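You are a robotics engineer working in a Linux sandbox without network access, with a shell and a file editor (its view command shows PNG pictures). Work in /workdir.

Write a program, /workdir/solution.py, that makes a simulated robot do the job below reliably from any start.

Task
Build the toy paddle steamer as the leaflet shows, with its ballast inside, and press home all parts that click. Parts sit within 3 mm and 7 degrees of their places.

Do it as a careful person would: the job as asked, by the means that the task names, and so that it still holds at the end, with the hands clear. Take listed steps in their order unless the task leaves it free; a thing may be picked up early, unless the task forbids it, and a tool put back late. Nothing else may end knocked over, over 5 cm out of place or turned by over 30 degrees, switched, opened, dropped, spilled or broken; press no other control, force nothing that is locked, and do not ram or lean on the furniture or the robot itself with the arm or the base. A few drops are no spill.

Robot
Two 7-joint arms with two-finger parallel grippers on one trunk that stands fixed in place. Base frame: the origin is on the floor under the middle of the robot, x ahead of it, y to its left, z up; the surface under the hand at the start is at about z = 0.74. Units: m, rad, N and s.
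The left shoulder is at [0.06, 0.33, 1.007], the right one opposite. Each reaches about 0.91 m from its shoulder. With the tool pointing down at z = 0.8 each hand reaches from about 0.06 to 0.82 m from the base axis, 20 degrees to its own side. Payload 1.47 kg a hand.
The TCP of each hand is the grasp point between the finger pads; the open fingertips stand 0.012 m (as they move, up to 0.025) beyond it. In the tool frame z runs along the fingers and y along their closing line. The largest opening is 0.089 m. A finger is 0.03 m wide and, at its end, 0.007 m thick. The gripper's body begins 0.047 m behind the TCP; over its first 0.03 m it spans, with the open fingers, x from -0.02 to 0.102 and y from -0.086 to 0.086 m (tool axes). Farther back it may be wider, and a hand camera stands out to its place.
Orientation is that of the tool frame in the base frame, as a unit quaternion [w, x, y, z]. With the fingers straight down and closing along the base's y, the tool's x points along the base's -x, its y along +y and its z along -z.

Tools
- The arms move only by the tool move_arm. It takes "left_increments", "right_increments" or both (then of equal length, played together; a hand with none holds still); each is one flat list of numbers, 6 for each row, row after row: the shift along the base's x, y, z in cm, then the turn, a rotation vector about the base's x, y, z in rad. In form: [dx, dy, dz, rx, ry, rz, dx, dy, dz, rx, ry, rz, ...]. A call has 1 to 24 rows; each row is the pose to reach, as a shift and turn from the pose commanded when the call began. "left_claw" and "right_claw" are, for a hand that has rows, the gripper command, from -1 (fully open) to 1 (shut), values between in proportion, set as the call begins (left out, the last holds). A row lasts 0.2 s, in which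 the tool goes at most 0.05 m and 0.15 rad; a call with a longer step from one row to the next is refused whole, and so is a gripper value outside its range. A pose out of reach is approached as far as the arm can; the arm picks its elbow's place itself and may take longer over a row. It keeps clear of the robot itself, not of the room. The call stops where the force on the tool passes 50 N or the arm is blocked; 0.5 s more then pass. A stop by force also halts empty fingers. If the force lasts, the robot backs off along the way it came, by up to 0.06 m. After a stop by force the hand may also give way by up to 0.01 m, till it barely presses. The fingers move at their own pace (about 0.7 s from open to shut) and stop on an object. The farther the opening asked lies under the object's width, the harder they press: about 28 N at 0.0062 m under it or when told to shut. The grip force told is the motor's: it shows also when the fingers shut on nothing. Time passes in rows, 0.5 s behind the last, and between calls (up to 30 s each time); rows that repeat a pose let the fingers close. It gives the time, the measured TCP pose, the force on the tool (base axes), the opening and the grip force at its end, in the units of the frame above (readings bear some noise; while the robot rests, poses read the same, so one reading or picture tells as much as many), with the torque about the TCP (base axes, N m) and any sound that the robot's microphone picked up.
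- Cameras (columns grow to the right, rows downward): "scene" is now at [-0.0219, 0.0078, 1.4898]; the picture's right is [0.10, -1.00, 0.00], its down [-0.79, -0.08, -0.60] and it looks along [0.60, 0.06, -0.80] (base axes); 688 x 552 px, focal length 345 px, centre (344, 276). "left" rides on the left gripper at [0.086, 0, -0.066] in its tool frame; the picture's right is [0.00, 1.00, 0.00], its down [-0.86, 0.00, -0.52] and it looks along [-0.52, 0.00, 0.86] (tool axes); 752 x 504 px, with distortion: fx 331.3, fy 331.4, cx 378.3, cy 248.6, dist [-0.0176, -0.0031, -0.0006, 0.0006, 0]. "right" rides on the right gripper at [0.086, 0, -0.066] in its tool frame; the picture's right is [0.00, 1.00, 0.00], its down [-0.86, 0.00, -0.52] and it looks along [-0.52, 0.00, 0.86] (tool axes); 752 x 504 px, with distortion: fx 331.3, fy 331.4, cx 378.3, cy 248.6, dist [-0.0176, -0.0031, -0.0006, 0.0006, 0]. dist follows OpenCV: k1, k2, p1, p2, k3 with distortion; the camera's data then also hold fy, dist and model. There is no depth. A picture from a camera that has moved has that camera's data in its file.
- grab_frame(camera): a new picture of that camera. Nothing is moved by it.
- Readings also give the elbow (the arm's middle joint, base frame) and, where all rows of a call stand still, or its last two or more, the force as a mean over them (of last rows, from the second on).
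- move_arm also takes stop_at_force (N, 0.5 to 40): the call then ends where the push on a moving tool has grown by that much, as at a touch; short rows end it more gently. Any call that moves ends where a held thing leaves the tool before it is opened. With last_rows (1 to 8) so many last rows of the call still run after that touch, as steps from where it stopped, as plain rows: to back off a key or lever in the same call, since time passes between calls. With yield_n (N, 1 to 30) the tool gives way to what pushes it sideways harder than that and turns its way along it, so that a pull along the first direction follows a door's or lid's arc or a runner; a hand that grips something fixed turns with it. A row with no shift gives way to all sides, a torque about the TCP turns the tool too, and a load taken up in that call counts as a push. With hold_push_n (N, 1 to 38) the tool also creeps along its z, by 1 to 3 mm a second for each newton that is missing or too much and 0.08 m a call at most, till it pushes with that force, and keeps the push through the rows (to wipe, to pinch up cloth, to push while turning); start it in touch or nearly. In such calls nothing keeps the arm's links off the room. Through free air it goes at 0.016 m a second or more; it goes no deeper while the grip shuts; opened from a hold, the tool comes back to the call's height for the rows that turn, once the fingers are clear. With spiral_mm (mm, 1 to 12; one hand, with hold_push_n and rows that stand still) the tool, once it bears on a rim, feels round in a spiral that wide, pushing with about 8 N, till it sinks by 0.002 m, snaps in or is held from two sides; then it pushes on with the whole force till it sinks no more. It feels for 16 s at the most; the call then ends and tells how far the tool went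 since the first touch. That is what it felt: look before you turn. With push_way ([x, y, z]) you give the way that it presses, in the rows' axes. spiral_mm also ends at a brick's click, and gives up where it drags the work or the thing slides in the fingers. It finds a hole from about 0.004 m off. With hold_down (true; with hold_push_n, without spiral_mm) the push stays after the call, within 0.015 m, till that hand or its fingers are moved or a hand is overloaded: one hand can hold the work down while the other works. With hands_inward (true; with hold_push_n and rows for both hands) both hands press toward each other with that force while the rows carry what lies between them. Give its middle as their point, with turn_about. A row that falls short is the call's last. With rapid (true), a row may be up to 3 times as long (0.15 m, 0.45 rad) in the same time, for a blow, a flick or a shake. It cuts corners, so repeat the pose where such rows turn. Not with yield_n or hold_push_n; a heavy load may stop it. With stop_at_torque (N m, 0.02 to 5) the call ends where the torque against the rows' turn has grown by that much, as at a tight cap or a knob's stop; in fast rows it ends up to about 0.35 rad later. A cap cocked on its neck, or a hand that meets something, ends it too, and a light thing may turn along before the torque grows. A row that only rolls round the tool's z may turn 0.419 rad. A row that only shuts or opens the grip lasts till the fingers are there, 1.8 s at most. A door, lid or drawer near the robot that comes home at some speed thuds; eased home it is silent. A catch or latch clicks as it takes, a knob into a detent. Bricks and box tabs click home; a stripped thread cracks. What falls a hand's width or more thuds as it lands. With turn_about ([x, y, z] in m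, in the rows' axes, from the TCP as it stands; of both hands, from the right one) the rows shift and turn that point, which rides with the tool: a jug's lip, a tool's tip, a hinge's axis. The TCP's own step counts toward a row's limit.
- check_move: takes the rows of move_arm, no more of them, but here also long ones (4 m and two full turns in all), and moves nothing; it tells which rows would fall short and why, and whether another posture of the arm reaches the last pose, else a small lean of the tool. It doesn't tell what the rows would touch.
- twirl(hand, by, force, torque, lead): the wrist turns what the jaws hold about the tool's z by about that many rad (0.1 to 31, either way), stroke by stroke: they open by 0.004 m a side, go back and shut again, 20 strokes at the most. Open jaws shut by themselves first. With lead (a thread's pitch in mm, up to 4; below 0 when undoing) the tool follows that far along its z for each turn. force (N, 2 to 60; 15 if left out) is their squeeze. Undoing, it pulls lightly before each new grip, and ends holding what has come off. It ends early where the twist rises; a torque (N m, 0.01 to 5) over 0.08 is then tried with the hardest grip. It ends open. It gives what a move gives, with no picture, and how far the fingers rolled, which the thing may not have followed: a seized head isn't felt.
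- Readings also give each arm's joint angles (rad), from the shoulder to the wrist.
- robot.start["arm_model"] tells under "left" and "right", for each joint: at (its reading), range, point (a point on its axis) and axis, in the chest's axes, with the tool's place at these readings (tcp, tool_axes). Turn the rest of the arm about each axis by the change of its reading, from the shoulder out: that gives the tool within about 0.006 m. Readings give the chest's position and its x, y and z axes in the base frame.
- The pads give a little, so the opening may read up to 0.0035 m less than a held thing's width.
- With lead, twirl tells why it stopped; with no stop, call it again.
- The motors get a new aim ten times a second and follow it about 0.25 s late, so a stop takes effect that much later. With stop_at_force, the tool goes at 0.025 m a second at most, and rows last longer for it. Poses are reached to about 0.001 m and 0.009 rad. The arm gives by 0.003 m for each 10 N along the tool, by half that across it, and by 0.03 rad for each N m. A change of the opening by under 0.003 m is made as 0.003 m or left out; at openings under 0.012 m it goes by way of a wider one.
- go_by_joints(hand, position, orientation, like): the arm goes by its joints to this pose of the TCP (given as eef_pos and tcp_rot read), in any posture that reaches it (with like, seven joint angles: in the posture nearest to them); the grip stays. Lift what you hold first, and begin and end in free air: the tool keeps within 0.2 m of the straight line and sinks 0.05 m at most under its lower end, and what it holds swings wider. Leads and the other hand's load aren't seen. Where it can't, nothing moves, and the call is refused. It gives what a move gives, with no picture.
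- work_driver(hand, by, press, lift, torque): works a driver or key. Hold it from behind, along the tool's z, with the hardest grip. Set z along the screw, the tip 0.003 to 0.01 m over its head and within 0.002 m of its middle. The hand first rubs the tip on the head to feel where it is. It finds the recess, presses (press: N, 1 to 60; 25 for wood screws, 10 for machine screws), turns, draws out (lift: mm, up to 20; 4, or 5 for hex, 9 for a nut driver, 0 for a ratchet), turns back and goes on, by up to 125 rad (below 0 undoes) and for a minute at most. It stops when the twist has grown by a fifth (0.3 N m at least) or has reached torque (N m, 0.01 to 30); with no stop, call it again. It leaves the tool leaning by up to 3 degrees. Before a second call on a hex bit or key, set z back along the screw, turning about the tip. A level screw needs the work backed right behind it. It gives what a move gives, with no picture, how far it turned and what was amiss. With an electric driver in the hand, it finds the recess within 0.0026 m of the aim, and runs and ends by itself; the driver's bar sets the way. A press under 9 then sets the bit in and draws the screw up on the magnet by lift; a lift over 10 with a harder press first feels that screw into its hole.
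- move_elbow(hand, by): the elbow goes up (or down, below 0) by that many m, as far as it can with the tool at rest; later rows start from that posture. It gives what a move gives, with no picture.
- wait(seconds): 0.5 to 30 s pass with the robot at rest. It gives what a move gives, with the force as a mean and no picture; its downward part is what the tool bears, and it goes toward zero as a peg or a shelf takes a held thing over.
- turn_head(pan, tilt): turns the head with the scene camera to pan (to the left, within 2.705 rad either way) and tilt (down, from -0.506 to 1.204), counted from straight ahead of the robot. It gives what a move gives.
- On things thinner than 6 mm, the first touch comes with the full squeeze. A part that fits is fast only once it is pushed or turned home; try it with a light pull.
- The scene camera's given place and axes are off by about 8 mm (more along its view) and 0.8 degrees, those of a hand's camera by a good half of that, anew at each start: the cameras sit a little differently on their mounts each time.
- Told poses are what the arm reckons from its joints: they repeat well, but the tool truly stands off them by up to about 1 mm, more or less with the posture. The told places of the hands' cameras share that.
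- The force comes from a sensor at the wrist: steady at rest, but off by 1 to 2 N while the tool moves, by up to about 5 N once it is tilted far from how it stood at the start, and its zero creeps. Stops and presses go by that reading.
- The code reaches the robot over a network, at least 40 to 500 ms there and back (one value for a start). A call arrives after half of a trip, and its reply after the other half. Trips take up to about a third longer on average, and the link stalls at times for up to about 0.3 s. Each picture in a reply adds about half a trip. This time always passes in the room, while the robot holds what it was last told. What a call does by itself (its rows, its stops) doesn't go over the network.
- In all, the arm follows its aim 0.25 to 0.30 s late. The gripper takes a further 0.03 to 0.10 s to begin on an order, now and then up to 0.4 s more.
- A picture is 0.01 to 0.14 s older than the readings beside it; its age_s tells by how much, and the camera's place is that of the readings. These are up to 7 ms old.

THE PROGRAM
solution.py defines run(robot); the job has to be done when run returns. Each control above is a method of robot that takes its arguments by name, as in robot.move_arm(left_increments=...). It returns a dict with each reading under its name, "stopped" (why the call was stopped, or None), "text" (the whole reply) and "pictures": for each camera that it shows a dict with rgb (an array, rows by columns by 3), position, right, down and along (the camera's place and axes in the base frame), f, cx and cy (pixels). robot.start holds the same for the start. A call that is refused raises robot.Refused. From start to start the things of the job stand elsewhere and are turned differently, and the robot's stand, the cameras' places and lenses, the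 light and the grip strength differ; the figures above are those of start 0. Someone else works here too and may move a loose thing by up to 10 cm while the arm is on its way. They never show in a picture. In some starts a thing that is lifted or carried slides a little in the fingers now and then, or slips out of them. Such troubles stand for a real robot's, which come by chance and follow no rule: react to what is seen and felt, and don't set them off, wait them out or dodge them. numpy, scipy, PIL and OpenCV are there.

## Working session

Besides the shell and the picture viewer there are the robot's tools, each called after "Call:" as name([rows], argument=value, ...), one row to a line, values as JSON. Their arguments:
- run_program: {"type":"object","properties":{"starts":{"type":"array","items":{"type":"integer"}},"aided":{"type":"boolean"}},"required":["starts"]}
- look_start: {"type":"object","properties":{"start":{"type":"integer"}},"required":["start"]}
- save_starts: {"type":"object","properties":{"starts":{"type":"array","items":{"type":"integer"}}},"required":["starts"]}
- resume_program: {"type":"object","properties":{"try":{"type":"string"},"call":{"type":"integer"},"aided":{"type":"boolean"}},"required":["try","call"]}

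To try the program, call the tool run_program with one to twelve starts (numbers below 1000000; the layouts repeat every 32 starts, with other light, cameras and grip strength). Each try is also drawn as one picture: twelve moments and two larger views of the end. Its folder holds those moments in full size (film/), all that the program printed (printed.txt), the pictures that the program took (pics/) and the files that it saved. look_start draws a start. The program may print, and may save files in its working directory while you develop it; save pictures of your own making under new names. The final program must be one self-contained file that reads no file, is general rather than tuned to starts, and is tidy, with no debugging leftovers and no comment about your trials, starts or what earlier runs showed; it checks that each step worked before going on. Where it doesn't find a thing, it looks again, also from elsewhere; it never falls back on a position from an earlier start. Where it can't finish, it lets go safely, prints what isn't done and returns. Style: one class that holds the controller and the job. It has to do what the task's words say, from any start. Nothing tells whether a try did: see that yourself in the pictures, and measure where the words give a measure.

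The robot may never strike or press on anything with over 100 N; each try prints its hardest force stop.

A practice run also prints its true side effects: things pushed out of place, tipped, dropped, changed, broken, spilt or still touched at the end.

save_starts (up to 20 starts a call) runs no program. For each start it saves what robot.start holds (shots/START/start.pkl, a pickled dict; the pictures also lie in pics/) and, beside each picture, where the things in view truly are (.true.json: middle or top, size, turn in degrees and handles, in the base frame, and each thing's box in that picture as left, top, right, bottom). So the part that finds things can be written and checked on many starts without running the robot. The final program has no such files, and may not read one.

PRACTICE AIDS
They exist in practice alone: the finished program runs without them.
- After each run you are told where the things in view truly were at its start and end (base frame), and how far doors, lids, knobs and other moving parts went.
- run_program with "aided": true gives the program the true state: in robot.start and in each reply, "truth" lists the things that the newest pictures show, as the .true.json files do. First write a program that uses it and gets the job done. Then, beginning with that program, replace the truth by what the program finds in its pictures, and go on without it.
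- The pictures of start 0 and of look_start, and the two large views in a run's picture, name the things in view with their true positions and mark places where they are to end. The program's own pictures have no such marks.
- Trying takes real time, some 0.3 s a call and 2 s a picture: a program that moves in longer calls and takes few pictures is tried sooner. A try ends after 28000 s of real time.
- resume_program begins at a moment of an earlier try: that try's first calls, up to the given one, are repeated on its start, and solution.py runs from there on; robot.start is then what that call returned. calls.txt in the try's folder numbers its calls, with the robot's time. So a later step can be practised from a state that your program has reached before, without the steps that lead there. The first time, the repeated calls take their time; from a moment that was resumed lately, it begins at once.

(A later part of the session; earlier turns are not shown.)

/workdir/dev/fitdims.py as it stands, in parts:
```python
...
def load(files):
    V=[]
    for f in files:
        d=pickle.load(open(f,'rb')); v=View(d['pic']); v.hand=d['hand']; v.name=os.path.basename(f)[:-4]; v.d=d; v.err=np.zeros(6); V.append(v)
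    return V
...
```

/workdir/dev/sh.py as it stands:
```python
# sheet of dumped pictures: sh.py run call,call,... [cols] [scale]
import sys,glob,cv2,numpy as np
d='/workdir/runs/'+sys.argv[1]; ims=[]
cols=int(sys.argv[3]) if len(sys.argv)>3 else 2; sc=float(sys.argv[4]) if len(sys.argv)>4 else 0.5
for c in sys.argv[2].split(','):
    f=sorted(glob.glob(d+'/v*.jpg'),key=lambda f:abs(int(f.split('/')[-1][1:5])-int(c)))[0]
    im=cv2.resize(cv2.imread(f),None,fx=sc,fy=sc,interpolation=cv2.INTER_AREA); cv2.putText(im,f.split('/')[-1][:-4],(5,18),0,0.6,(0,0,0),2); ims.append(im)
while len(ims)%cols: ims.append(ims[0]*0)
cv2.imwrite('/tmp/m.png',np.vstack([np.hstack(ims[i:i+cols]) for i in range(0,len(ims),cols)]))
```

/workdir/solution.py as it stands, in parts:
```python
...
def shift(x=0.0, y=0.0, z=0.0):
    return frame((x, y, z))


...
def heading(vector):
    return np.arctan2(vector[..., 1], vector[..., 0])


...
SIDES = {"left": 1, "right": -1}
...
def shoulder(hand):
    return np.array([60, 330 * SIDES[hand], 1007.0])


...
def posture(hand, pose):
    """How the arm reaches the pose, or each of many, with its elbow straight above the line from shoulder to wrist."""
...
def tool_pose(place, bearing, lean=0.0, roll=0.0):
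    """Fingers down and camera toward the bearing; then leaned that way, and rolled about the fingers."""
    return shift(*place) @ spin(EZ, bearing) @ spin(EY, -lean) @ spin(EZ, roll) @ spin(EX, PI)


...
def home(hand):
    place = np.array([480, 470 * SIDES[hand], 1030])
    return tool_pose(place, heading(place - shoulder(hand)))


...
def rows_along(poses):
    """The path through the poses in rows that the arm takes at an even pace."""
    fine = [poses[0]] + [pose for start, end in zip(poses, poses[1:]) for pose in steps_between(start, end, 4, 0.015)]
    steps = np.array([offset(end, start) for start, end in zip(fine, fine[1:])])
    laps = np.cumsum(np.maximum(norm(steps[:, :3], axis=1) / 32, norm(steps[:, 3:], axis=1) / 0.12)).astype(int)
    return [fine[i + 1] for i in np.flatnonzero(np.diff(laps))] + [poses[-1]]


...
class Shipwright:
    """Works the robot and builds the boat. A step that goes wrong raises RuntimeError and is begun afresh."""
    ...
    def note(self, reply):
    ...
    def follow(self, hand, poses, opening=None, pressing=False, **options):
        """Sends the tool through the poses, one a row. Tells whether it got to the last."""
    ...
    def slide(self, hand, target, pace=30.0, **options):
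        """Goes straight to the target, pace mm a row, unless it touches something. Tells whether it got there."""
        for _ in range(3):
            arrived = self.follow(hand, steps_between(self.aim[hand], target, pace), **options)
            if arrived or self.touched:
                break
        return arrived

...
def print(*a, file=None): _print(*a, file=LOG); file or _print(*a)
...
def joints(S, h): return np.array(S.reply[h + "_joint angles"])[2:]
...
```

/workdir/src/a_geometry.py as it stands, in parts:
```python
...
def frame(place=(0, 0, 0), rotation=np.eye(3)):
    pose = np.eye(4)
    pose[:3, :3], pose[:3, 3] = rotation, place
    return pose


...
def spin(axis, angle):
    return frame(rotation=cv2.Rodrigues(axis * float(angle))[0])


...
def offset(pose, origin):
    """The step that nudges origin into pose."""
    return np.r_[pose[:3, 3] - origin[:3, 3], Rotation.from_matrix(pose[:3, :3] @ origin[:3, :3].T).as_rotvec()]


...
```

```bash
cd /workdir; grep -n "" runs/014_start76/log.txt | sed -n 1,75p | cut -c1-230
```

```text
1:cwd /workdir/runs/014_start76 76
2:errors [-1.8  2.1  4.7 -4.   0.9  1.5 -2.1 -0.3 -0.4  0.1] [ 1.3 -3.5  0.5  8.9  2.6  1.3 -2.  -0.9 -0.1 -0. ]
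3:  things deck:0.87 sun deck:0.79 wheel:0.72 cabin:0.91 wheelhouse:0.86 roof:0.88 ring:0.87 lamp:0.84 funnel:0.86 funnel:0.84 mast:0.74 ballast:0.86 band:0.82 band:0.81 barrel:0.81 barrel:0.78 missing {} hull [676.8  54.7] -15 re
4:== [44] hull -> (0, 0) right cost 2.1 w80 tilt 20/20 at [654.  61.] clock 122.9 real 269
5:  boat [-0.1 -0.   0.1 -0.   0.   0. ] 0.95
6:  picked [-0.1 -0.   0. ] score 0.98 open 0.0 [ 0.2  1.2 -0.6  0.8  1.2]
7:  held [ 0.4 -0.8  0.3  0.  -0.1 -0. ] 0.95 other 0.95 [ 0.4 -0.8  0.4  0.  -0.1 -0. ]
8:  [56] F3 stop [ 0.7  0.9  2.6 -0.1  0.   0. ] f [-0.3 -1.   0. ] open 0.0 [ 0.5  1.4 -0.7  0.5  0.3]
9:== [58] ballast -> ballast left cost 2.2 w50 tilt 0/0 at [613. 236.] clock 182.7 real 305
10:  picked [ 0.1 -0.3  0.2] score 0.81 open 0.0 [ 0.3  1.9 -0.2  0.8 -0.2]
11:Setback: the left arm did not get where it was sent.
12:  held [-1.4  0.2 -0.7 -0.3 -0.   0.3] 0.75 other 0.67 [-0.5  0.1 -1.6 -0.3  0.   0.2]
13:  [79] F3 stop [-0.2  0.   2.9  0.2  0.3  0.2] f [-0.2 -0.2  0.1] open 0.0 [ 0.3  1.8 -0.2  0.7 -0.2]
14:  boat [0. 0. 0. 0. 0. 0.] 0.04
15:  boat [-0.   0.   0.1  0.1 -0.   0. ] 0.94
16:  recognised; adrift False missing {'wheel': 1, 'ballast': 1}
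17:  examine wheel at [498. 206. 762.] found 0.78 at [498. 206. 762.] rest (0, 0) perched False
18:  examine ballast at [614. 235. 748.] found 0.76 at [615. 235. 748.] rest (0, 0) perched False
19:  things deck:0.79 sun deck:0.76 cabin:0.96 wheelhouse:0.86 roof:0.88 ring:0.87 lamp:0.84 funnel:0.86 funnel:0.84 mast:0.74 band:0.82 band:0.81 barrel:0.81 barrel:0.78 wheel:0.78 ballast:0.76 missing {} hull [670.6 108.5] 44 re
20:== [106] ballast -> ballast left cost 2.2 w50 tilt 0/0 at [615. 235.] clock 288.1 real 438
21:  picked [-0.5  0.3  0.2] score 0.78 open 0.0 [ 0.2  1.9 -0.1  0.8 -0.2]
22:  held [-0.2 -0.1  0.3  0.  -0.7 -0. ] 0.79 other 0.90 [-0.9 -0.1  0.9  0.  -0.8 -0. ]
23:  boat [-0.3  0.1 -0.5 -0.   0.  -0.1] 0.91
24:  [125] F4 stop [ 0.7 -0.1  6.4  0.1  0.4  0.1] f [-0.3 -0.5  0.6] open 0.0 [ 0.3  1.4 -0.2  0.9 -0.3]
25:  push grip none 5/2@1.9 8/3@1.9 10/2@1.9 1/1@2.1
26:      [130] spiral stopped in row 2 (left hand): it sank and bears again, or is held from two sides 
27:  [131] F2 stop [-3.6 -1.7  0.2 -0.3 -0.   0.2] f [-0.3 -0.5  0.5] open 0.0 [ 0.3  1.5 -0.2  0.9 -0.3]
28:  push grip none 5/2@-0.0 6/2@-0.0 7/3@-0.0 1/1@-0.0
29:  boat [-2.7 -1.8  0.1 -0.   0.   0.3] 0.89
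30:  sits ballast 1 [ 0.2  0.2 -0.  -0.2 -0.3 -0.1] 0.85 other 0.92 [-0.3  0.1 -1.1 -3.4 -3.5  0. ]
31:== [138] wheel -> paddle wheel left cost 1.4 w27.6 tilt 10/10 at [498. 206.] clock 348.1 real 489
32:  picked [-0.1 -0.1  0.1] score 0.80 open -0.4 [0.2 2.2 0.1 0.8 0.8]
33:  held [-0.2 -0.1 -0.1  0.   0.1  0. ] 0.77 other 0.77 [-0.2 -0.1 -0.1  0.   0.1  0. ]
34:  boat [ 0.2 -0.1  0.1  0.  -0.1 -0. ] 0.87
35:  [153] F4 free [-0.5 -0.4  0.2 -0.2  0.3 -0.1] f [ 0.2 -0.5  1.3] open -0.4 [ 0.4  1.4 -0.4  1.2 -0. ]
36:  boat [-0.1 -0.2  0.2 -0.  -0.   0. ] 0.83
37:  sits paddle wheel 1 [-0.4  0.1  0.1 -8.2  8.2  0.2] 0.87 other 0.54 [ 2.6 -0.9  5.9 -2.6  2.   0.2]
38:== [156] deck -> main deck left cost 4.0 w40 tilt 10/10 at [803. 329.] clock 378.1 real 517
39:  picked [-0.2  0.1 -0.1] score 0.83 open 0.0 [ 0.2  1.  -0.1  1.  -0.8]
40:  held [ 0.6  0.4  0.9 -0.1 -0.3 -0.1] 0.88 other 0.88 [ 0.5  0.4  1.1 -0.1 -0.3 -0.1]
41:  boat [ 0.2 -0.5 -0.3 -0.   0.  -0. ] 0.93
42:  [171] F4 stop [ 0.4  0.5  1.9 -0.1  0.2  0.1] f [-0.2  0.   0.4] open 0.0 [-0.2  1.5 -0.1  0.8  1.3]
43:      [179] move_arm  snap
44:  push grip CLICK 4/0@1.9 9/2@1.8 13/3@1.8 19/6@1.6 22/4@1.4 23/3@1.2 25/3@0.7 24/2@-0.0 0/1@0.1
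45:== [187] cabin -> long cabin left cost 2.1 w47.2 tilt 20/20 at [606. 389.] clock 430.8 real 575
46:  picked [ 0.4 -0.  -0. ] score 0.99 open -0.4 [0.  1.8 0.4 0.9 1. ]
47:  held [-0.4  0.3  0.3  0.2 -0.1  0.1] 0.78 other 0.76 [-0.4  0.3  0.3  0.1 -0.2  0.1]
48:  boat [-0.   0.2  0.7 -0.1  0.   0.1] 0.78
49:  [202] F4 stop [ 0.2  0.   1.2 -0.   0.  -0.2] f [-0.2 -0.5  0.8] open -0.4 [0.2 1.2 0.2 1.2 1. ]
50:  push grip none 5/2@1.1 10/2@1.0 14/3@1.0 20/4@0.9 23/4@0.8 26/4@0.4 25/1@0.3 26/1@0.2 3/1@1.5
51:== [213] press long cabin
52:  boat [ 0.5  0.3  0.8 -0.2 -0.2  0.1] 0.78
53:  sits long cabin 1 [-0.2  0.2  0.3  0.1  0.2  0. ] 0.92 other 0.91 [-0.1  0.3  0.4  0.2  0.2 -0. ]
54:      [226] move_arm stopped in row 2 (left hand): the held thing left the tool 
55:  push TIPS none 10/3@-1.5 14/3@-0.5 15/1@-3.1 21/4@-2.4 23/2@-2.9 27/4@-3.9 2/1@-10.9 4/3@-10.0
56:Setback: the long cabin does not click.
57:  boat [0. 0. 0. 0. 0. 0.] 0.24
58:  recognised; adrift True missing {}
59:  boat [-4.8  9.  -0.1  0.2  0.3  0.3] 0.79
60:  recognised; adrift False missing {}
61:  things sun deck:0.85 wheelhouse:0.85 roof:0.89 ring:0.81 lamp:0.86 funnel:0.88 funnel:0.86 mast:0.83 band:0.84 band:0.75 barrel:0.77 barrel:0.68 missing {} hull [663.6 115.4] 45 reach [676.9]
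62:== [266] press long cabin
63:  boat [ 0.3  0.7 -0.1 -0.  -0.1  0.1] 0.77
64:  sits long cabin 1 [-0.1  0.1  0.2  0.1 -0.   0.3] 0.97 other 0.96 [-0.2  0.1  0.3  0.1 -0.   0.3]
65:      [281] move_arm  snap
66:      [282] move_arm stopped in row 3 (left hand): the held thing left the tool 
67:      [284] move_arm stopped in row 1 (left hand): the held thing left the tool 
68:  push TIPS CLICK 6/2@-1.1 10/2@-1.2 16/5@-0.3 17/2@-1.5 23/4@-1.7 26/4@-2.0 29/5@-5.1 2/2@-0.8 9/1@-2.8 1/1@-2.0
69:#### harness sun deck (110, 0) True
70:== [285] sun deck -> (110, 0) left cost 6.8 w54 tilt 40/70 at [507. 386.] clock 600.7 real 755
71:  picked [ 0.2 -0.3 -0.1] score 0.90 open 0.0 [0.2 1.6 0.1 1.5 0.4]
72:  held [ 0.1  0.3  0.4 -0.2  0.   0.1] 0.89 other 0.90 [-0.3  0.4  0.8 -0.1 -0.   0.1]
73:  [297] F3 stop [ 0.3 -0.1  3.6 -0.   0.3 -0. ] f [1.7 1.  1.1] open 0.0 [-0.3  1.4 -0.9  1.4  2.4]
74:Setback: HARNESS odd sun deck.
75:  boat [ 5.8 -3.8 -0.8  0.1  0.1  0. ] 0.83
```

```bash
cd /workdir; grep -n "" runs/014_start66/log.txt | sed -n 28,70p | cut -c1-230; cat runs/014_start66/calls.txt | sed -n 180,230p | cut -c1-200; ls runs/014_start66
```

```text
28:  held [-0.5  0.7 -0.3 -0.  -0.3  0.1] 0.76 other 0.74 [-0.4  0.7 -0.3 -0.  -0.3  0.1]
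29:  boat [ 0.  -0.5  0.2 -0.  -0.   0. ] 0.81
30:  [141] F4 free [ 0.5  0.3  0.9  0.1 -0.3 -0.1] f [-0.5  0.4  0.4] open -0.5 [0.1 1.9 0.3 1.  0.1]
31:  boat [ 0.   0.4 -0.3  0.   0.  -0. ] 0.8
32:  sits paddle wheel 1 [  0.2   0.2  -0.1 -10.4  -3.7   0.1] 0.85 other 0.35 [ 1.3  1.3  3.7 -3.  -0.1 -0. ]
33:== [144] deck -> main deck left cost 3.3 w40 tilt 0/0 at [752. 209.] clock 358.5 real 518
34:  picked [-0.2  1.6  0. ] score 0.89 open -0.1 [ 0.2  0.9 -0.2  1.2 -1.4]
35:  held [ 0.   0.7  0.7 -0.  -0.2 -0.1] 0.78 other 0.79 [-0.   0.7  0.8 -0.  -0.2 -0.1]
36:  boat [ 0.1  0.6 -0.1 -0.   0.   0. ] 0.93
37:  [159] F4 stop [ 0.1  0.1  1.5  0.3  0.1 -0.3] f [-0.1 -0.1  0.1] open -0.1 [ 0.2  1.8 -0.2  0.8 -0.7]
38:      [164] move_arm  snap
39:  push grip CLICK 4/1@1.5 11/4@1.4 15/3@1.3 21/6@1.1 21/4@0.0 0/0@0.1
40:#### harness cabin (90, 0) True
41:== [167] cabin -> (90, 0) left cost 2.9 w47.2 tilt 40/50 at [583. 529.] clock 398.7 real 563
42:  picked [-0.7  0.5 -0.2] score 0.97 open -0.3 [-0.   1.6 -0.7  1.2 -0.8]
43:  held [-1.  -0.1 -0.  -0.1  0.3  0. ] 1.00 other 1.00 [-1.  -0.1  0.1 -0.1  0.4  0. ]
44:  [180] F3 stop [ 0.1 -0.   2.1 -0.2 -0.   0. ] f [ 0.5  0.1 -0.1] open -0.3 [-0.1  1.4 -1.3  0.4  1.8]
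45:#### harness cabin (0, 90) True
46:== [182] cabin -> (0, 90) right cost 2.9 w30 tilt 30/60 at [ 605. -215.] clock 431.3 real 594
47:  picked [-0.5 -1.2  0.1] score 0.97 open 0.0 [0.2 2.1 0.7 0.7 1.3]
48:Setback: the right arm does not come back.
49:Setback: the right arm does not come back.
50:Setback: the right arm does not come back.
51:Setback: the right arm does not come back.
52:      [225] go_by_joints REFUSED it found no way there; nothing moved
53:Setback: it found no way there; nothing moved.
54:      [232] go_by_joints REFUSED it found no way there; nothing moved
55:Setback: it found no way there; nothing moved.
56:      [239] go_by_joints REFUSED it found no way there; nothing moved
57:While letting go: it found no way there; nothing moved.
58:      [246] go_by_joints REFUSED it found no way there; nothing moved
59:While letting go: it found no way there; nothing moved.
60:      [253] go_by_joints REFUSED it found no way there; nothing moved
61:While letting go: it found no way there; nothing moved.
62:Not done: the long cabin is not fitted; the sun deck is not fitted; the aft funnel is not fitted; the fore funnel is not fitted; the aft band is not fitted; the fore band is not fitted; the wheelhouse is not fitted; the roof is
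63:end 253 538.5 717 done 4 fast 1
180 428.1 s move_arm
181 429.4 s move_arm
182 431.3 s move_arm
183 436.6 s move_arm
184 438.5 s move_arm
185 439.7 s go_by_joints
186 441.1 s move_arm
187 445.2 s move_arm
188 445.4 s grab_frame
189 446.4 s move_arm
190 450.8 s move_arm
191 452.3 s move_arm
192 454.0 s move_arm
193 459.1 s move_arm
194 461.1 s move_arm
195 462.3 s move_arm
196 465.1 s move_arm
197 466.7 s move_arm
198 468.2 s move_arm
199 471.0 s move_arm
200 473.0 s move_arm
201 474.1 s move_arm
202 475.5 s move_arm
203 476.8 s move_arm
204 478.0 s move_arm
205 480.1 s move_arm
206 481.2 s move_arm
207 482.4 s move_arm
208 483.5 s move_arm
209 484.7 s move_arm
210 485.9 s move_arm
211 487.9 s move_arm
212 488.8 s move_arm
213 489.9 s move_arm
214 491.1 s move_arm
215 492.2 s move_arm
216 493.4 s move_arm
217 494.5 s move_arm
218 495.7 s move_arm
219 497.7 s move_arm
220 498.9 s move_arm
221 500.1 s move_arm
222 501.2 s move_arm
223 502.4 s move_arm
224 503.5 s move_arm
225 506.4 s move_arm
226 508.4 s move_arm
227 509.7 s move_arm
228 510.9 s move_arm
229 512.0 s move_arm
230 513.3 s move_arm
calls.txt
film
film.png
log.txt
pics
printed.txt
solution.py
state0085.pkl
state0102.pkl
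state0126.pkl
state0144.pkl
v0008_survey.jpg
v0008_survey.pkl
v0010_survey.jpg
v0010_survey.pkl
v0012_survey.jpg
v0012_survey.pkl
v0014_survey.jpg
v0014_survey.pkl
v0016_survey.jpg
v0016_survey.pkl
v0018_survey.jpg
v0018_survey.pkl
v0022_survey.jpg
v0022_survey.pkl
v0024_survey.jpg
v0024_survey.pkl
v0026_survey.jpg
v0026_survey.pkl
v0028_survey.jpg
v0028_survey.pkl
v0030_survey.jpg
v0030_survey.pkl
v0032_survey.jpg
v0032_survey.pkl
v0036_survey.jpg
v0036_survey.pkl
v0039_survey.jpg
v0039_survey.pkl
v0044_survey.jpg
v0044_survey.pkl
v0047_survey.jpg
v0047_survey.pkl
v0054_pick_ballast.jpg
v0054_pick_ballast.pkl
v0061_down.jpg
v0061_down.pkl
v0073_recognise.jpg
v0073_recognise.pkl
v0075_recognise.jpg
v0075_recognise.pkl
v0077_recognise.jpg
v0077_recognise.pkl
v0081_examine_ballast.jpg
v0081_examine_ballast.pkl
v0083_examine_ballast.jpg
v0083_examine_ballast.pkl
v0085_examine_ballast.jpg
v0085_examine_ballast.pkl
v0091_pick_ballast.jpg
v0091_pick_ballast.pkl
v0098_down.jpg
v0098_down.pkl
v0108_pick_ballast.jpg
v0108_pick_ballast.pkl
v0114_sight_ballast.jpg
v0114_sight_ballast.pkl
v0116_sight_ballast.jpg
v0116_sight_ballast.pkl
v0126_sits_ballast.jpg
v0126_sits_ballast.pkl
v0130_pick_wheel.jpg
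v0130_pick_wheel.pkl
v0136_sight_paddle_wheel.jpg
v0136_sight_paddle_wheel.pkl
v0138_sight_paddle_wheel.jpg
v0138_sight_paddle_wheel.pkl
v0144_sits_paddle_wheel.jpg
v0144_sits_paddle_wheel.pkl
v0148_pick_deck.jpg
v0148_pick_deck.pkl
v0154_sight_main_deck.jpg
v0154_sight_main_deck.pkl
v0156_sight_main_deck.jpg
v0156_sight_main_deck.pkl
v0171_pick_cabin.jpg
v0171_pick_cabin.pkl
v0178_down.jpg
v0178_down.pkl
v0188_pick_cabin.jpg
v0188_pick_cabin.pkl
```

```bash
cd /workdir; ls runs/014_start76 | head -60 | tr '\n' ' '; sed -n 55,80p runs/014_start76/calls.txt | tr '\n' ';'; python dev/sh.py 014_start76 48,54,63,76,84,86 2 0.5; grep -n "hull\|wheel" runs/014_start76/printed.txt | head
```

```text
calls.txt film film.png log.txt pics printed.txt solution.py state0044.pkl state0106.pkl state0138.pkl state0156.pkl state0182.pkl state0317.pkl state0332.pkl state0354.pkl state0413.pkl state0434.pkl state0451.pkl state0474.pkl state0497.pkl state0575.pkl state0590.pkl state0606.pkl state0653.pkl state0713.pkl state0738.pkl state0753.pkl state0777.pkl state0793.pkl state0819.pkl state0843.pkl v0007_survey.jpg v0007_survey.pkl v0009_survey.jpg v0009_survey.pkl v0011_survey.jpg v0011_survey.pkl v0013_survey.jpg v0013_survey.pkl v0015_survey.jpg v0015_survey.pkl v0017_survey.jpg v0017_survey.pkl v0021_survey.jpg v0021_survey.pkl v0023_survey.jpg v0023_survey.pkl v0025_survey.jpg v0025_survey.pkl v0027_survey.jpg v0027_survey.pkl v0029_survey.jpg v0029_survey.pkl v0031_survey.jpg v0031_survey.pkl v0035_survey.jpg v0035_survey.pkl v0038_survey.jpg v0038_survey.pkl v0041_survey.jpg 55 176.3 s move_arm;56 179.7 s move_arm;57 180.9 s move_arm;58 182.7 s move_arm;59 187.9 s move_arm;60 188.7 s move_arm;61 190.1 s go_by_joints;62 191.2 s move_arm;63 194.5 s move_arm;64 194.6 s grab_frame;65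 195.7 s move_arm;66 197.3 s move_arm;67 198.7 s move_arm;68 200.3 s move_arm;69 202.6 s move_arm;70 203.8 s move_arm;71 208.7 s move_arm;72 213.3 s move_arm;73 214.5 s move_arm;74 216.3 s move_arm;75 217.8 s move_arm;76 220.0 s move_arm;77 220.1 s grab_frame;78 221.2 s move_arm;79 224.3 s move_arm;80 225.5 s move_arm;6:Setback: HARNESS odd wheelhouse.
```

View /tmp/m.png

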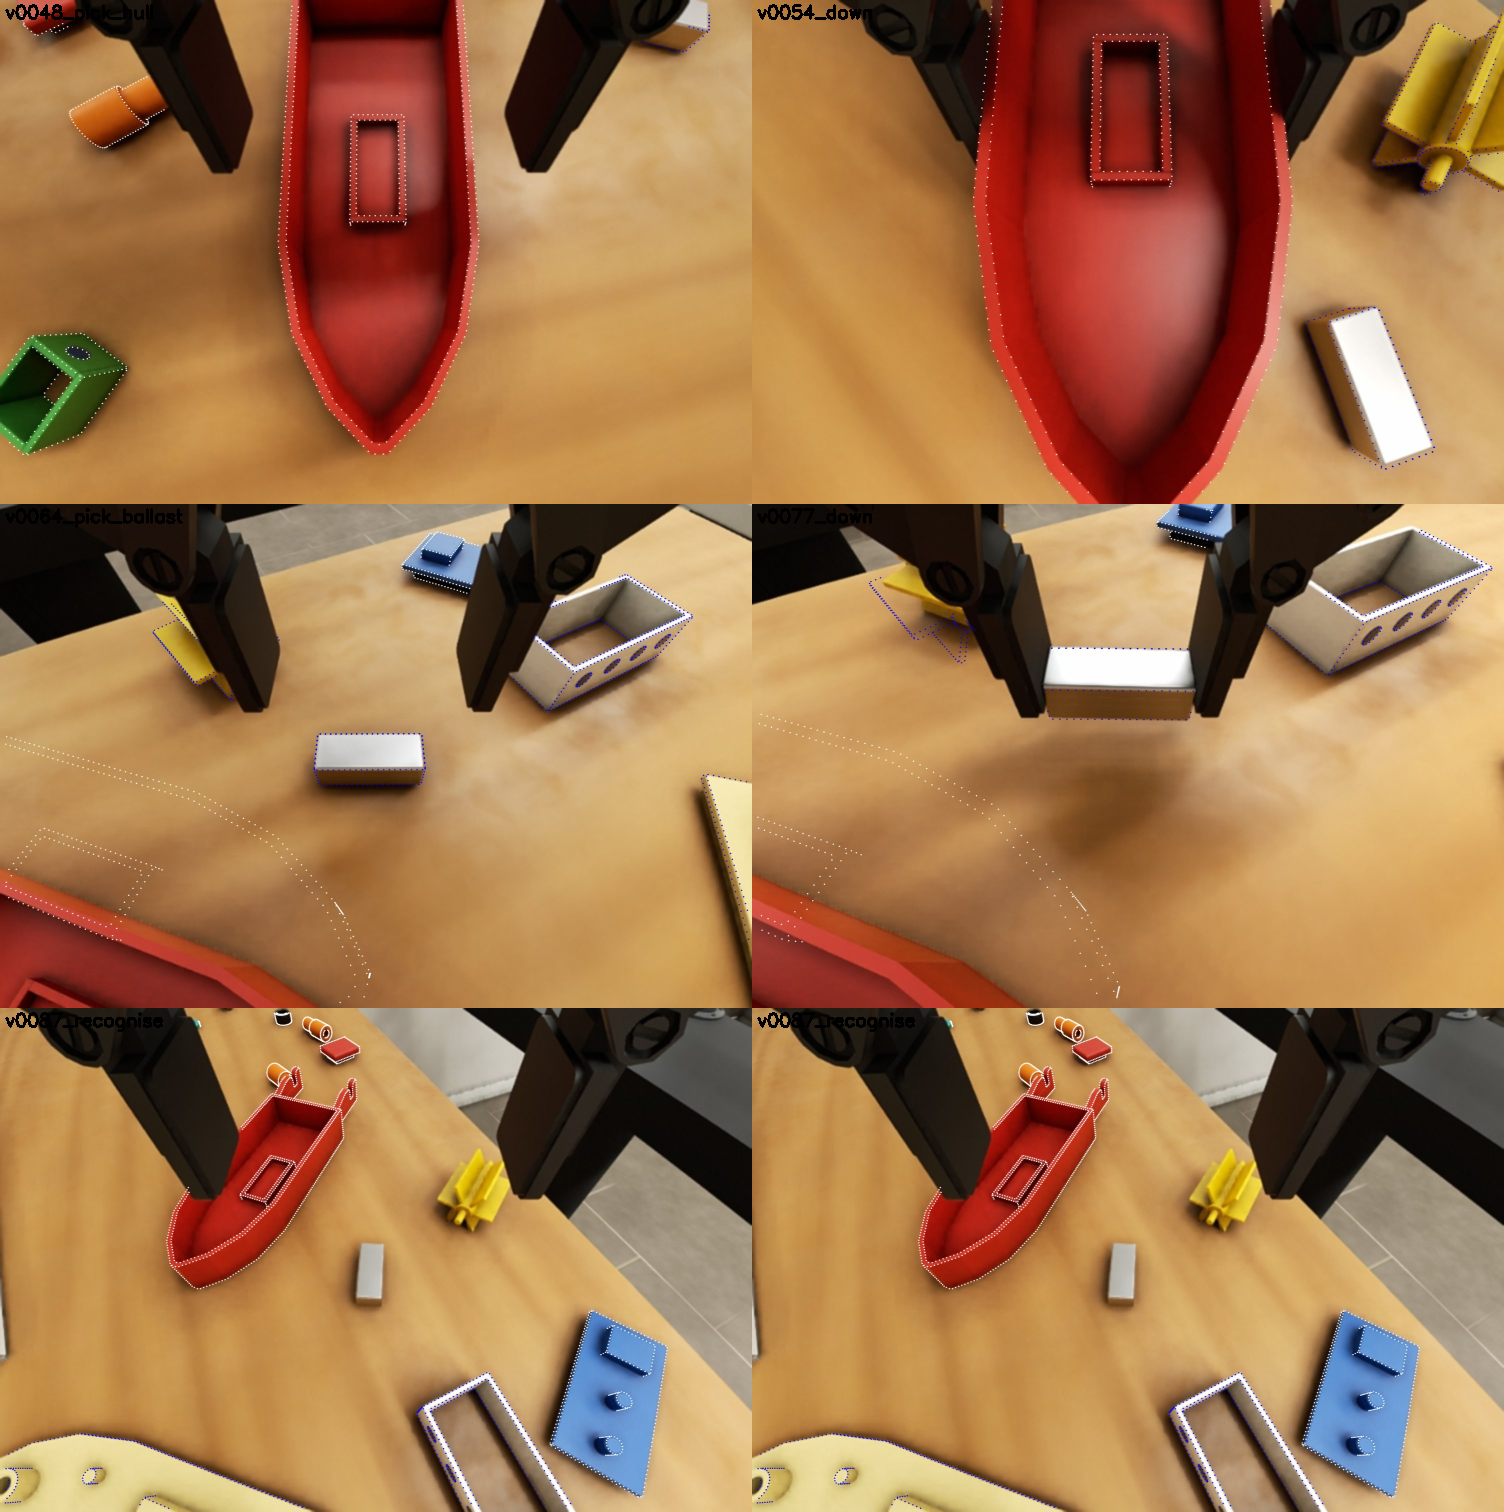

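```bash
cd /workdir; python - <<'E'
import pickle
s=pickle.load(open('shots/0/start.pkl','rb'))
for h in ('left','right'):
    print(h,[j['range'] for j in s['arm_model'][h]['joints']] if 'joints' in s['arm_model'][h] else s['arm_model'][h])
E
cat src/*.py > solution.py; cat >> solution.py <<'E'
np.set_printoptions(suppress=True, linewidth=220, precision=2)
def run(robot):
    print(robot.start["text"])
    S = Shipwright(robot)
    for h in SIDES: print(h, "model", posture(h, S.tool[h]).joints, S.tool[h][:3].round(3).tolist())
E
```

```text
left {'at': [0.66881, -0.35133, -0.27122, 2.1478, -0.09477, 1.33413, -2.70596], 'range': [[-3.05433, 3.05433], [-2.02458, 2.05949], [-3.05433, 3.05433], [-0.05236, 3.15905], [-3.05433, 3.05433], [-1.65806, 3.10669], [-3.05433, 3.05433]], 'point': [[0.06, 0.33, 0.0], [0.06, 0.33, 0.0], [-0.0191, 0.3925, 0.2751], [0.0269, 0.3741, 0.2925], [0.3482, 0.2326, 0.2872], [0.3482, 0.2326, 0.2872], [0.4171, 0.2005, 0.1903]], 'axis': [[0.0, 0.0, -1.0], [0.6201, 0.7846, 0.0], [0.27, -0.2134, -0.9389], [0.4, 0.9119, -0.0922], [-0.8813, 0.4103, 0.2344], [0.422, 0.9066, -0.0002], [0.0, 0.0003, 1.0]], 'slides': [False, False, False, False, False, False, False], 'tcp': [0.4171, 0.2005, 0.0405], 'tool_axes': [[-1.0, 0.0, 0.0], [0.0, 1.0, -0.0003], [0.0, -0.0003, -1.0]]}
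right {'at': [0.74403, -0.14242, -0.23702, 2.00538, -0.03508, 1.27444, -2.62131], 'range': [[-3.05433, 3.05433], [-2.02458, 2.05949], [-3.05433, 3.05433], [-0.05236, 3.15905], [-3.05433, 3.05433], [-1.65806, 3.10669], [-3.05433, 3.05433]], 'point': [[0.06, -0.33, 0.0], [0.06, -0.33, 0.0], [0.0294, -0.3582, 0.29], [0.0749, -0.333, 0.2973], [0.3803, -0.1615, 0.2714], [0.3803, -0.1615, 0.2714], [0.4463, -0.1238, 0.1745]], 'axis': [[0.0, 0.0, 1.0], [-0.6773, 0.7357, 0.0], [-0.1044, -0.0961, 0.9899], [-0.4873, 0.8726, 0.0333], [0.8303, 0.4748, -0.2917], [-0.4965, 0.868, -0.0003], [0.0004, -0.0001, -1.0]], 'slides': [False, False, False, False, False, False, False], 'tcp': [0.4463, -0.1238, 0.0247], 'tool_axes': [[-1.0, 0.0007, -0.0004], [0.0007, 1.0, -0.0001], [0.0004, -0.0001, -1.0]]}
```

Call:
resume_program(try="014_start66", call=194, aided=true)

```text
start 66: the program ran to its end; ended at 461 s after 0 calls; force stops 0; side effects: steamer cabin is still touched; picture: runs/015_start66/film.png
truly, at the start (base frame, m): toy hull middle [0.595, 0.121, 0.76], turned -70.0 degrees; ballast block middle [0.472, 0.232, 0.748], turned -96.0 degrees; paddle wheel middle [0.526, 0.359, 0.762], turned -65.0 degrees; funnel band middle [0.413, 0.134, 0.747], turned -124.0 degrees; funnel band middle [0.545, -0.048, 0.747], turned 173.0 degrees; toy mast middle [0.551, -0.288, 0.781], turned -125.0 degrees; life ring middle [0.672, -0.155, 0.744], turned 88.0 degrees; main deck middle [0.752, 0.21, 0.753], turned -92.0 degrees; long cabin middle [0.583, 0.529, 0.755], turned 120.0 degrees; sun deck middle [0.454, 0.472, 0.752], turned 79.0 degrees; wheelhouse middle [0.401, -0.169, 0.753], turned 43.0 degrees; wheelhouse roof middle [0.733, -0.138,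 0.747], turned -30.0 degrees; toy funnel middle [0.532, -0.126, 0.75], turned -169.0 degrees; toy barrel middle [0.63, -0.103, 0.749], turned 35.0 degrees; toy funnel middle [0.784, 0.055, 0.75], turned 131.0 degrees; toy barrel middle [0.465, -0.194, 0.749], turned 72.0 degrees
truly, at the end (base frame, m): toy hull middle [0.596, 0.121, 0.76], turned -70.0 degrees; ballast block middle [0.599, 0.114, 0.752], turned -70.0 degrees; paddle wheel middle [0.557, 0.23, 0.77], turned -70.0 degrees; funnel band middle [0.413, 0.134, 0.747], turned -124.0 degrees; funnel band middle [0.545, -0.048, 0.747], turned 173.0 degrees; life ring middle [0.672, -0.155, 0.744], turned 88.0 degrees; main deck middle [0.604, 0.098, 0.782], turned -70.0 degrees; long cabin middle [0.539, 0.208, 0.845], turned 54.0 degrees; sun deck middle [0.454, 0.472, 0.752], turned 79.0 degrees; wheelhouse roof middle [0.733, -0.138, 0.747], turned -30.0 degrees; toy funnel middle [0.532, -0.126, 0.75], turned -169.0 degrees; toy barrel middle [0.63, -0.103, 0.749], turned 35.0 degrees; toy funnel middle [0.784, 0.055, 0.75], turned 131.0 degrees; mast lamp middle [0.409, 0.182, 0.749], turned -58.0 degrees; leaflet middle [0.941, 0.036, 0.873], turned -86.0 degrees
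clock: 461.1
left_eef_pos: [0.4801, 0.47, 1.0303]
left_tcp_rot: [-0.001, 0.987, 0.158, 0.001]
left_force: [0.2, 0.4, -0.4]
left_ft_torque: [-0.05, 0.04, -0.02]
left_opening: 0.0521
left_gripper_force: 0.1
left_joint angles: [-0.213, -0.124, -0.101, 1.993, -0.016, 1.269, 0.009]
left_elbow: [0.074, 0.339, 1.3038]
right_eef_pos: [0.526, 0.213, 0.8686]
right_tcp_rot: [0.009, 0.715, 0.538, 0.447]
right_force: [1.0, -0.2, -0.5]
right_ft_torque: [0.06, 0.07, 0.08]
right_opening: 0.03
right_gripper_force: 28.0
right_joint angles: [1.328, 0.843, -0.527, 1.339, 3.039, -0.176, 3.082]
right_elbow: [0.145, -0.0948, 1.168]
right hand out of reach, approached as far as the arm can: row 6 (row 6: joint 5, 7 at its end (1 is at the shoulder); short by 0.008 m and 0.052 rad)
right joints allow a turn about the tool's z of: [0.0, -6.283]
chest position: [0.0001, -0.0002, 1.007]
chest axes: [[1.0, 0.0, 0.0], [0.0, 1.0, 0.0], [0.0, 0.0, 1.0]]
head pan, tilt: [0.155, 0.92]
left model [-0.32 -0.12 -0.    1.99 -0.    1.27 -0.  ] [[0.95, 0.312, 0.002, 480.1], [0.312, -0.95, 0.002, 470.0], [0.002, -0.002, -1.0, 1030.3]]
right model [ 0.81  0.63  0.    1.79 -1.3   0.24  0.75] [[0.022, 0.761, 0.649, 526.0], [0.777, -0.421, 0.468, 213.0], [0.629, 0.494, -0.6, 868.6]]
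```

Call:
resume_program(try="014_start76", call=70, aided=true)

```text
start 76: the program ran to its end; ended at 204 s after 0 calls; force stops 0; side effects: steamer ballast is still touched; picture: runs/016_start76/film.png
truly, at the start (base frame, m): toy hull middle [0.653, 0.06, 0.76], turned -15.0 degrees; ballast block middle [0.613, 0.235, 0.748], turned -119.0 degrees; paddle wheel middle [0.508, 0.193, 0.762], turned -77.0 degrees; funnel band middle [0.544, -0.232, 0.747], turned 141.0 degrees; funnel band middle [0.468, -0.323, 0.747], turned -27.0 degrees; toy mast middle [0.76, -0.377, 0.781], turned -94.0 degrees; life ring middle [0.68, -0.278, 0.744], turned 76.0 degrees; main deck middle [0.804, 0.328, 0.753], turned -42.0 degrees; long cabin middle [0.606, 0.388, 0.755], turned -90.0 degrees; sun deck middle [0.507, 0.386, 0.752], turned -147.0 degrees; wheelhouse middle [0.725, -0.106, 0.753], turned 42.0 degrees; wheelhouse roof middle [0.505, -0.096, 0.747], turned -77.0 degrees; toy funnel middle [0.595, -0.059, 0.75], turned 107.0 degrees; toy barrel middle [0.613, -0.32, 0.749], turned -68.0 degrees; toy funnel middle [0.513, -0.167, 0.75], turned -72.0 degrees; toy barrel middle [0.742, -0.209, 0.749], turned -101.0 degrees
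truly, at the end (base frame, m): toy hull middle [0.66, 0.091, 0.76], turned 45.0 degrees; ballast block middle [0.581, 0.077, 0.783], turned -135.0 degrees; paddle wheel middle [0.508, 0.193, 0.762], turned -77.0 degrees; funnel band middle [0.544, -0.232, 0.747], turned 141.0 degrees; funnel band middle [0.468, -0.323, 0.747], turned -27.0 degrees; toy mast middle [0.76, -0.377, 0.781], turned -94.0 degrees; life ring middle [0.68, -0.278, 0.744], turned 76.0 degrees; main deck middle [0.804, 0.328, 0.753], turned -42.0 degrees; long cabin middle [0.606, 0.388, 0.755], turned -90.0 degrees; sun deck middle [0.507, 0.386, 0.752], turned -147.0 degrees; wheelhouse middle [0.725, -0.106, 0.753], turned 42.0 degrees; wheelhouse roof middle [0.505, -0.096, 0.747], turned -77.0 degrees; toy funnel middle [0.595, -0.059, 0.75], turned 107.0 degrees; toy barrel middle [0.613, -0.32, 0.749], turned -68.0 degrees; toy funnel middle [0.513, -0.167, 0.75], turned -72.0 degrees; toy barrel middle [0.742, -0.209, 0.749], turned -101.0 degrees
clock: 203.8
left_eef_pos: [0.5806, 0.0784, 0.8053]
left_tcp_rot: [0.0, 0.924, -0.382, 0.005]
left_force: [-5.3, 5.0, 24.3]
left_ft_torque: [0.08, 0.01, -0.03]
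left_opening: 0.05
left_gripper_force: 27.8
left_joint angles: [0.112, 0.588, 0.389, 1.77, -0.29, 0.833, -0.147]
left_elbow: [0.2589, 0.2879, 1.224]
right_eef_pos: [0.4791, -0.4701, 1.0302]
right_tcp_rot: [0.0, 0.987, -0.16, 0.001]
right_force: [-0.3, -0.4, 0.2]
right_ft_torque: [0.06, -0.04, 0.03]
right_opening: 0.0852
right_gripper_force: 0.0
right_joint angles: [-0.361, -0.122, 0.037, 1.993, 0.003, 1.269, -0.005]
right_elbow: [0.076, -0.3338, 1.3039]
left joints allow a turn about the tool's z of: [3.316, -4.014]
chest position: [-0.0004, 0.0001, 1.0071]
chest axes: [[1.0, 0.0, 0.0006], [0.0, 1.0, -0.0001], [-0.0006, 0.0001, 1.0]]
head pan, tilt: [0.044, 0.89]
left model [ 0.45  0.55  0.    1.78 -0.    0.81 -0.33] [[0.708, -0.706, 0.009, 580.6], [-0.706, -0.708, -0.004, 78.4], [0.009, -0.004, -1.0, 805.3]]
right model [-0.32 -0.13 -0.    2.    0.    1.27 -0.  ] [[0.949, -0.316, 0.002, 479.1], [-0.316, -0.949, -0.0, -470.1], [0.002, -0.0, -1.0, 1030.2]]
```

```bash
cd /workdir; cat src/*.py > solution.py; cat >> solution.py <<'E'
np.set_printoptions(suppress=True, linewidth=220, precision=2)
def run(robot):
    S = Shipwright(robot); hand = "right"
    def show(tag): print(tag, S.tool[hand][:3, 3].round(), np.array(S.reply[hand + "_joint angles"]), "model", posture(hand, S.tool[hand]).joints, [l[:150] for l in S.reply["text"].split("\n") if "reach" in l or "stopped" in l], "open", S.opening[hand])
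    show("start")
    print(S.slide(hand, shift(z=1000 - S.tool[hand][2, 3]) @ S.tool[hand])); show("lifted")
    place = S.tool[hand][:3, 3]
    for name, pose in [("home", home(hand))] + [(f"lean{lean}", tool_pose(place, heading(place - shoulder(hand)), lean)) for lean in (0, 0.5, 0.9)] + [("home", home(hand))]:
        turn = np.roll(Rotation.from_matrix(pose[:3, :3]).as_quat(), 1)
        try:
            S.note(robot.go_by_joints(hand=hand, position=(pose[:3, 3] / 1000).tolist(), orientation=turn.tolist(), like=posture(hand, pose).joints.tolist()))
            show(name)
        except robot.Refused as e: print(name, "refused", e)
E
cat dev/t_plan.py
```

```text
N=__name__;__name__='x'; exec(open('/workdir/dev/t_fit.py').read())
def desc(w):
    A=w.part.pose@w.likeness@w.grip.tool; B=w.goal@w.grip.tool
    return f"{w.hand[0]}{w.cost:.1f} t{np.degrees(np.arccos(-A[2,2])):.0f}/{np.degrees(np.arccos(-B[2,2])):.0f}>{w.rest}"
LEAF={1:(813,38,1.5),2:(848,31,3),3:(801,-48,1.5),5:(822,0,0),7:(896,147,3),8:(826,24,0),9:(826,-26,0),12:(920,-28,9),14:(858,62,10.5),15:(785,-81,-10.5),0:(795,77,0)}
def layout(s):
    TH=[new_thing(t.kind,t.pose) for t in (load_survey(s)[1] if os.path.exists(f'/workdir/runs/006_start{s}') else start_truth(s))]
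    S=Shipwright.__new__(Shipwright); S.held=None; S.shunned=[]; S.tool={h:home(h) for h in SIDES}
    x,y,a=LEAF.get(s,(880,30,0)); S.fixtures=[new_thing('leaflet',shift(x,y,TABLE)@spin(EZ,rad(a)))]
    S.boat={'hull':[t for t in TH if t.kind=='hull'][0]}; S.loose=[t for t in TH if t.kind!='hull']; S.boat['hull'].aboard=np.eye(4)
    for t in S.loose: t.pose=settled(t.kind,t.pose)
    S.fixtures+=[new_thing('holder',shift(*t.pose[:2,3],TABLE)) for t in TH if t.kind=='mast']
    S.table=(GRID[...,0]>330)&(GRID[...,1]>-600)&(GRID[...,1]<660)
    return S
def press_cost(S,step):
    part, (height, forward, opening, turn) = S.boat[step.name], step.press
    tips = shift(forward, 0, height + tip_depth(opening)) @ spin(EX, PI)
    poses = np.array([likeness @ tips @ spin(EZ, angle) for likeness in likenesses(part.kind, part.pose) for angle in (turn, -turn, PI + turn, PI - turn)])
    ground = terrain(S.things(), S.table)
    return min(awkwardness(hand, shift(z=1.5) @ poses, opening, 0, ground).min() for hand in SIDES)
def legs(S,ch):
    txt=''
    for leg in range(6):
        w=S.plan(ch)
        if not w: return txt+' NONE',None,leg
        txt+=' '+desc(w)
        if w.rest==SEATED: return txt,w,leg
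        p=w.part; p.pose=released(p.kind,w.goal,w.rest); p.perched=False
    return txt+' LOOP',None,leg
def build(S,upto=None,out=None):
    out=[] if out is None else out
    hull=S.boat['hull']
    if remoteness(hull.pose)>EASY_REACH:
        o=S.things(hull); w=easiest_carry(hull,[berths(hull,room_left(S.table,o))],terrain(o,S.table))
        out.append(f'fetch {remoteness(hull.pose)[0]:.0f} '+(desc(w)+f' {remoteness(w.goal)[0]:.0f}' if w else 'NONE'))
        if w: S.moor_at(w.goal)
    for ch in STEPS:
        ch=list(ch)
        if ch[0].kind==upto: return ch
        while ch:
            P=[t for t in S.loose if t.kind==ch[0].kind]
            txt,w,leg=legs(S,ch)
            if w: st,p=w.step,w.part
            else: st=ch[0]; p=P[0] if P else None; txt+=' '+(str(middle_of(p)[:2].round()) if p else '?')
            S.loose=[t for t in S.loose if t is not p]; ch=[c for c in ch if c is not st]
            t=S.boat[st.name]=new_thing(st.kind,S.boat[st.base].pose@st.seat); t.aboard=S.boat[st.base].aboard@st.seat
            pc=press_cost(S,st) if st.press else 0
            if pc>1.5: txt+=f' PRESS {pc:.1f}'
            if 'NONE [' in txt or leg or pc>1.5 or w and w.cost>3.5: out.append(st.kind+txt)
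if N=='__main__':
  for s in map(int,sys.argv[1].split(',')):
    S=layout(s); out=[]; t0=time.time(); build(S,None,out)
    H=S.boat['hull'].pose
    print(s,round(time.time()-t0),'s hull',H[:2,3].round(),round(np.degrees(heading(H[:3,0]))),'; '.join(out),flush=True)
```

Call:
resume_program(try="014_start66", call=194, aided=true)

```text
start 66: the program ran to its end; ended at 464 s after 6 calls; force stops 0; side effects: steamer cabin is still touched; picture: runs/017_start66/film.png
truly, at the start (base frame, m): toy hull middle [0.595, 0.121, 0.76], turned -70.0 degrees; ballast block middle [0.472, 0.232, 0.748], turned -96.0 degrees; paddle wheel middle [0.526, 0.359, 0.762], turned -65.0 degrees; funnel band middle [0.413, 0.134, 0.747], turned -124.0 degrees; funnel band middle [0.545, -0.048, 0.747], turned 173.0 degrees; toy mast middle [0.551, -0.288, 0.781], turned -125.0 degrees; life ring middle [0.672, -0.155, 0.744], turned 88.0 degrees; main deck middle [0.752, 0.21, 0.753], turned -92.0 degrees; long cabin middle [0.583, 0.529, 0.755], turned 120.0 degrees; sun deck middle [0.454, 0.472, 0.752], turned 79.0 degrees; wheelhouse middle [0.401, -0.169, 0.753], turned 43.0 degrees; wheelhouse roof middle [0.733, -0.138, 0.747], turned -30.0 degrees; toy funnel middle [0.532, -0.126, 0.75], turned -169.0 degrees; toy barrel middle [0.63, -0.103, 0.749], turned 35.0 degrees; toy funnel middle [0.784, 0.055, 0.75], turned 131.0 degrees; toy barrel middle [0.465, -0.194, 0.749], turned 72.0 degrees
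truly, at the end (base frame, m): toy hull middle [0.596, 0.121, 0.76], turned -70.0 degrees; paddle wheel middle [0.557, 0.23, 0.77], turned -70.0 degrees; funnel band middle [0.413, 0.134, 0.747], turned -124.0 degrees; funnel band middle [0.545, -0.048, 0.747], turned 173.0 degrees; toy mast middle [0.551, -0.288, 0.781], turned -125.0 degrees; main deck middle [0.604, 0.098, 0.782], turned -70.0 degrees; long cabin middle [0.539, 0.208, 0.976], turned 54.0 degrees; sun deck middle [0.454, 0.472, 0.752], turned 79.0 degrees; wheelhouse middle [0.401, -0.169, 0.753], turned 43.0 degrees; toy funnel middle [0.532, -0.126, 0.75], turned -169.0 degrees; toy funnel middle [0.784, 0.055, 0.75], turned 131.0 degrees; toy barrel middle [0.465, -0.194, 0.749], turned 72.0 degrees; mast lamp middle [0.409, 0.182, 0.749], turned -58.0 degrees
start [526. 213. 869.] [ 1.33  0.84 -0.53  1.34  3.04 -0.18  3.08] model [ 0.81  0.63  0.    1.79 -1.3   0.24  0.75] ['right hand out of reach, approached as far as the arm can: row 6 (row 6: joint 5, 7 at its end (1 is at the shoulder); short by 0.008 m and 0.052 rad)'] open 30.0
True
lifted [ 526.  213. 1001.] [ 1.2   0.7  -0.38  1.11  2.99 -0.48  2.97] model [ 0.87  0.4   0.    1.84 -0.63  0.19  0.11] [] open 30.0
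home refused it found no way there; nothing moved
lean0 refused it found no way there; nothing moved
lean0.5 refused it found no way there; nothing moved
lean0.9 refused it found no way there; nothing moved
home refused it found no way there; nothing moved
```

```bash
cd /workdir; cat > dev/t_fk.py <<'E'
exec(open('/workdir/dev/lib.py').read())
st=pickle.load(open('/workdir/shots/0/start.pkl','rb'))
def fk(hand,q):
    m=st['arm_model'][hand]; P=frame(1000*np.array(m['tcp']),np.array(m['tool_axes']).T)
    for point,axis,turn in list(zip(m['point'],m['axis'],np.array(q)-m['at']))[::-1]:
        p=1000*np.array(point); P=shift(*p)@spin(np.array(axis),turn)@shift(*-p)@P
    return shift(z=1007)@P
if __name__=='__main__':
    q0=np.array([1.2,0.7,-0.38,1.11,2.99,-0.48,2.97]); P0=fk('right',q0); print(P0)
    place=P0[:3,3]
    for name,pose in [('home',home('right'))]+[(l,tool_pose(place,heading(place-shoulder('right')),l)) for l in (0,.5,.9)]:
        q1=posture('right',pose).joints; print(name,q1,offset(fk('right',q1),pose))
        path=np.array([fk('right',q0+(q1-q0)*t)[:3,3] for t in np.linspace(0,1,11)])
        print('  ',path[:,2].round(), norm(path-np.linspace(path[0],path[-1],11),axis=1).round())
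E
python dev/t_fk.py
```

```text
[[   0.01    0.76    0.65  525.95]
 [   0.77   -0.42    0.48  215.6 ]
 [   0.64    0.5    -0.59 1006.43]
 [   0.      0.      0.      1.  ]]
home [-0.32 -0.12 -0.    1.99 -0.    1.27  0.  ] [-0.01 -0.04  0.16 -0.    0.    0.  ]
   [1006. 1060. 1113. 1156. 1183. 1188. 1172. 1138. 1095. 1056. 1030.] [  0. 120. 210. 271. 303. 307. 285. 240. 176.  95.   0.]
0 [ 0.86  1.03  0.    0.4  -0.    1.72  0.  ] [-23.18 -27.16 -13.53  -0.    -0.     0.  ]
   [1006. 1068. 1130. 1178. 1201. 1195. 1162. 1112. 1059. 1016.  993.] [  0.  89. 167. 228. 267. 281. 269. 231. 171.  92.   0.]
0.5 [ 0.86  0.49  0.    1.45 -0.    0.7   0.  ] [-0.07 -0.12  0.14 -0.    0.    0.  ]
   [1006. 1038. 1072. 1101. 1122. 1128. 1120. 1099. 1069. 1036. 1007.] [  0.  55.  99. 129. 146. 150. 140. 119.  87.  46.   0.]
0.9 [ 0.86  0.4   0.    1.86  0.    0.01 -0.  ] [-1.73 -2.05 -5.95 -0.02  0.02  0.  ]
   [1006. 1016. 1032. 1050. 1065. 1075. 1077. 1070. 1054. 1030. 1000.] [  0.  54.  96. 125. 140. 143. 133. 112.  81.  43.   0.]
```

```bash
cd /workdir; cat src/*.py > solution.py; cat >> solution.py <<'E'
np.set_printoptions(suppress=True, linewidth=220, precision=2)
import pickle
MODEL = pickle.loads(bytes.fromhex("HEX"))
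def fk(hand,q):
    m=MODEL[hand]; P=frame(1000*np.array(m['tcp']),np.array(m['tool_axes']).T)
    for point,axis,turn in list(zip(m['point'],m['axis'],np.array(q)-m['at']))[::-1]:
        p=1000*np.array(point); P=shift(*p)@spin(np.array(axis),turn)@shift(*-p)@P
    return shift(z=1007)@P
def run(robot):
    S = Shipwright(robot); hand = "right"; print("arm_model" in robot.start)
    def show(tag): print(tag, S.tool[hand][:3, 3].round(), np.array(S.reply[hand + "_joint angles"]), "model", posture(hand, S.tool[hand]).joints, [l[:150] for l in S.reply["text"].split("\n") if "reach" in l or "stopped" in l], "open", S.opening[hand])
    def go(name, pose, **k):
        turn = np.roll(Rotation.from_matrix(pose[:3, :3]).as_quat(), 1)
        try:
            S.note(robot.go_by_joints(hand=hand, position=(pose[:3, 3] / 1000).tolist(), orientation=turn.tolist(), **k)); S.aim[hand] = S.tool[hand]
            show(name)
        except robot.Refused as e: print(name, "refused", e)
    print(S.slide(hand, shift(z=1000 - S.tool[hand][2, 3]) @ S.tool[hand])); show("lifted")
    go("same like now", shift(z=10) @ S.tool[hand], like=list(S.reply[hand + "_joint angles"]))
    go("same like model", shift(z=10) @ S.tool[hand], like=posture(hand, S.tool[hand]).joints.tolist())
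    q0 = np.array(S.reply[hand + "_joint angles"]); place = S.tool[hand][:3, 3]
    q1 = posture(hand, tool_pose(place, heading(place - shoulder(hand)), 0.3)).joints
    mid = np.r_[q1[:4], q1[4], q0[5], q1[6]]
    for a, b in ((q0, mid), (mid, q1)):
        path = [fk(hand, a + (b - a) * t) for t in np.linspace(0, 1, 40)]
        rows = rows_along([S.aim[hand]] + path[1:]); print(len(rows))
        for k in range(0, len(rows), 5):
            S.follow(hand, rows[k:k + 5]); show("row")
    go("home", home(hand), like=posture(hand, home(hand)).joints.tolist())
E
python - <<'E'
import pickle
m=pickle.load(open('/workdir/shots/0/start.pkl','rb'))['arm_model']
s=open('/workdir/solution.py').read().replace('"HEX"','"'+pickle.dumps(m).hex()+'"'); open('/workdir/solution.py','w').write(s)
E
```

```text
(no output)
```

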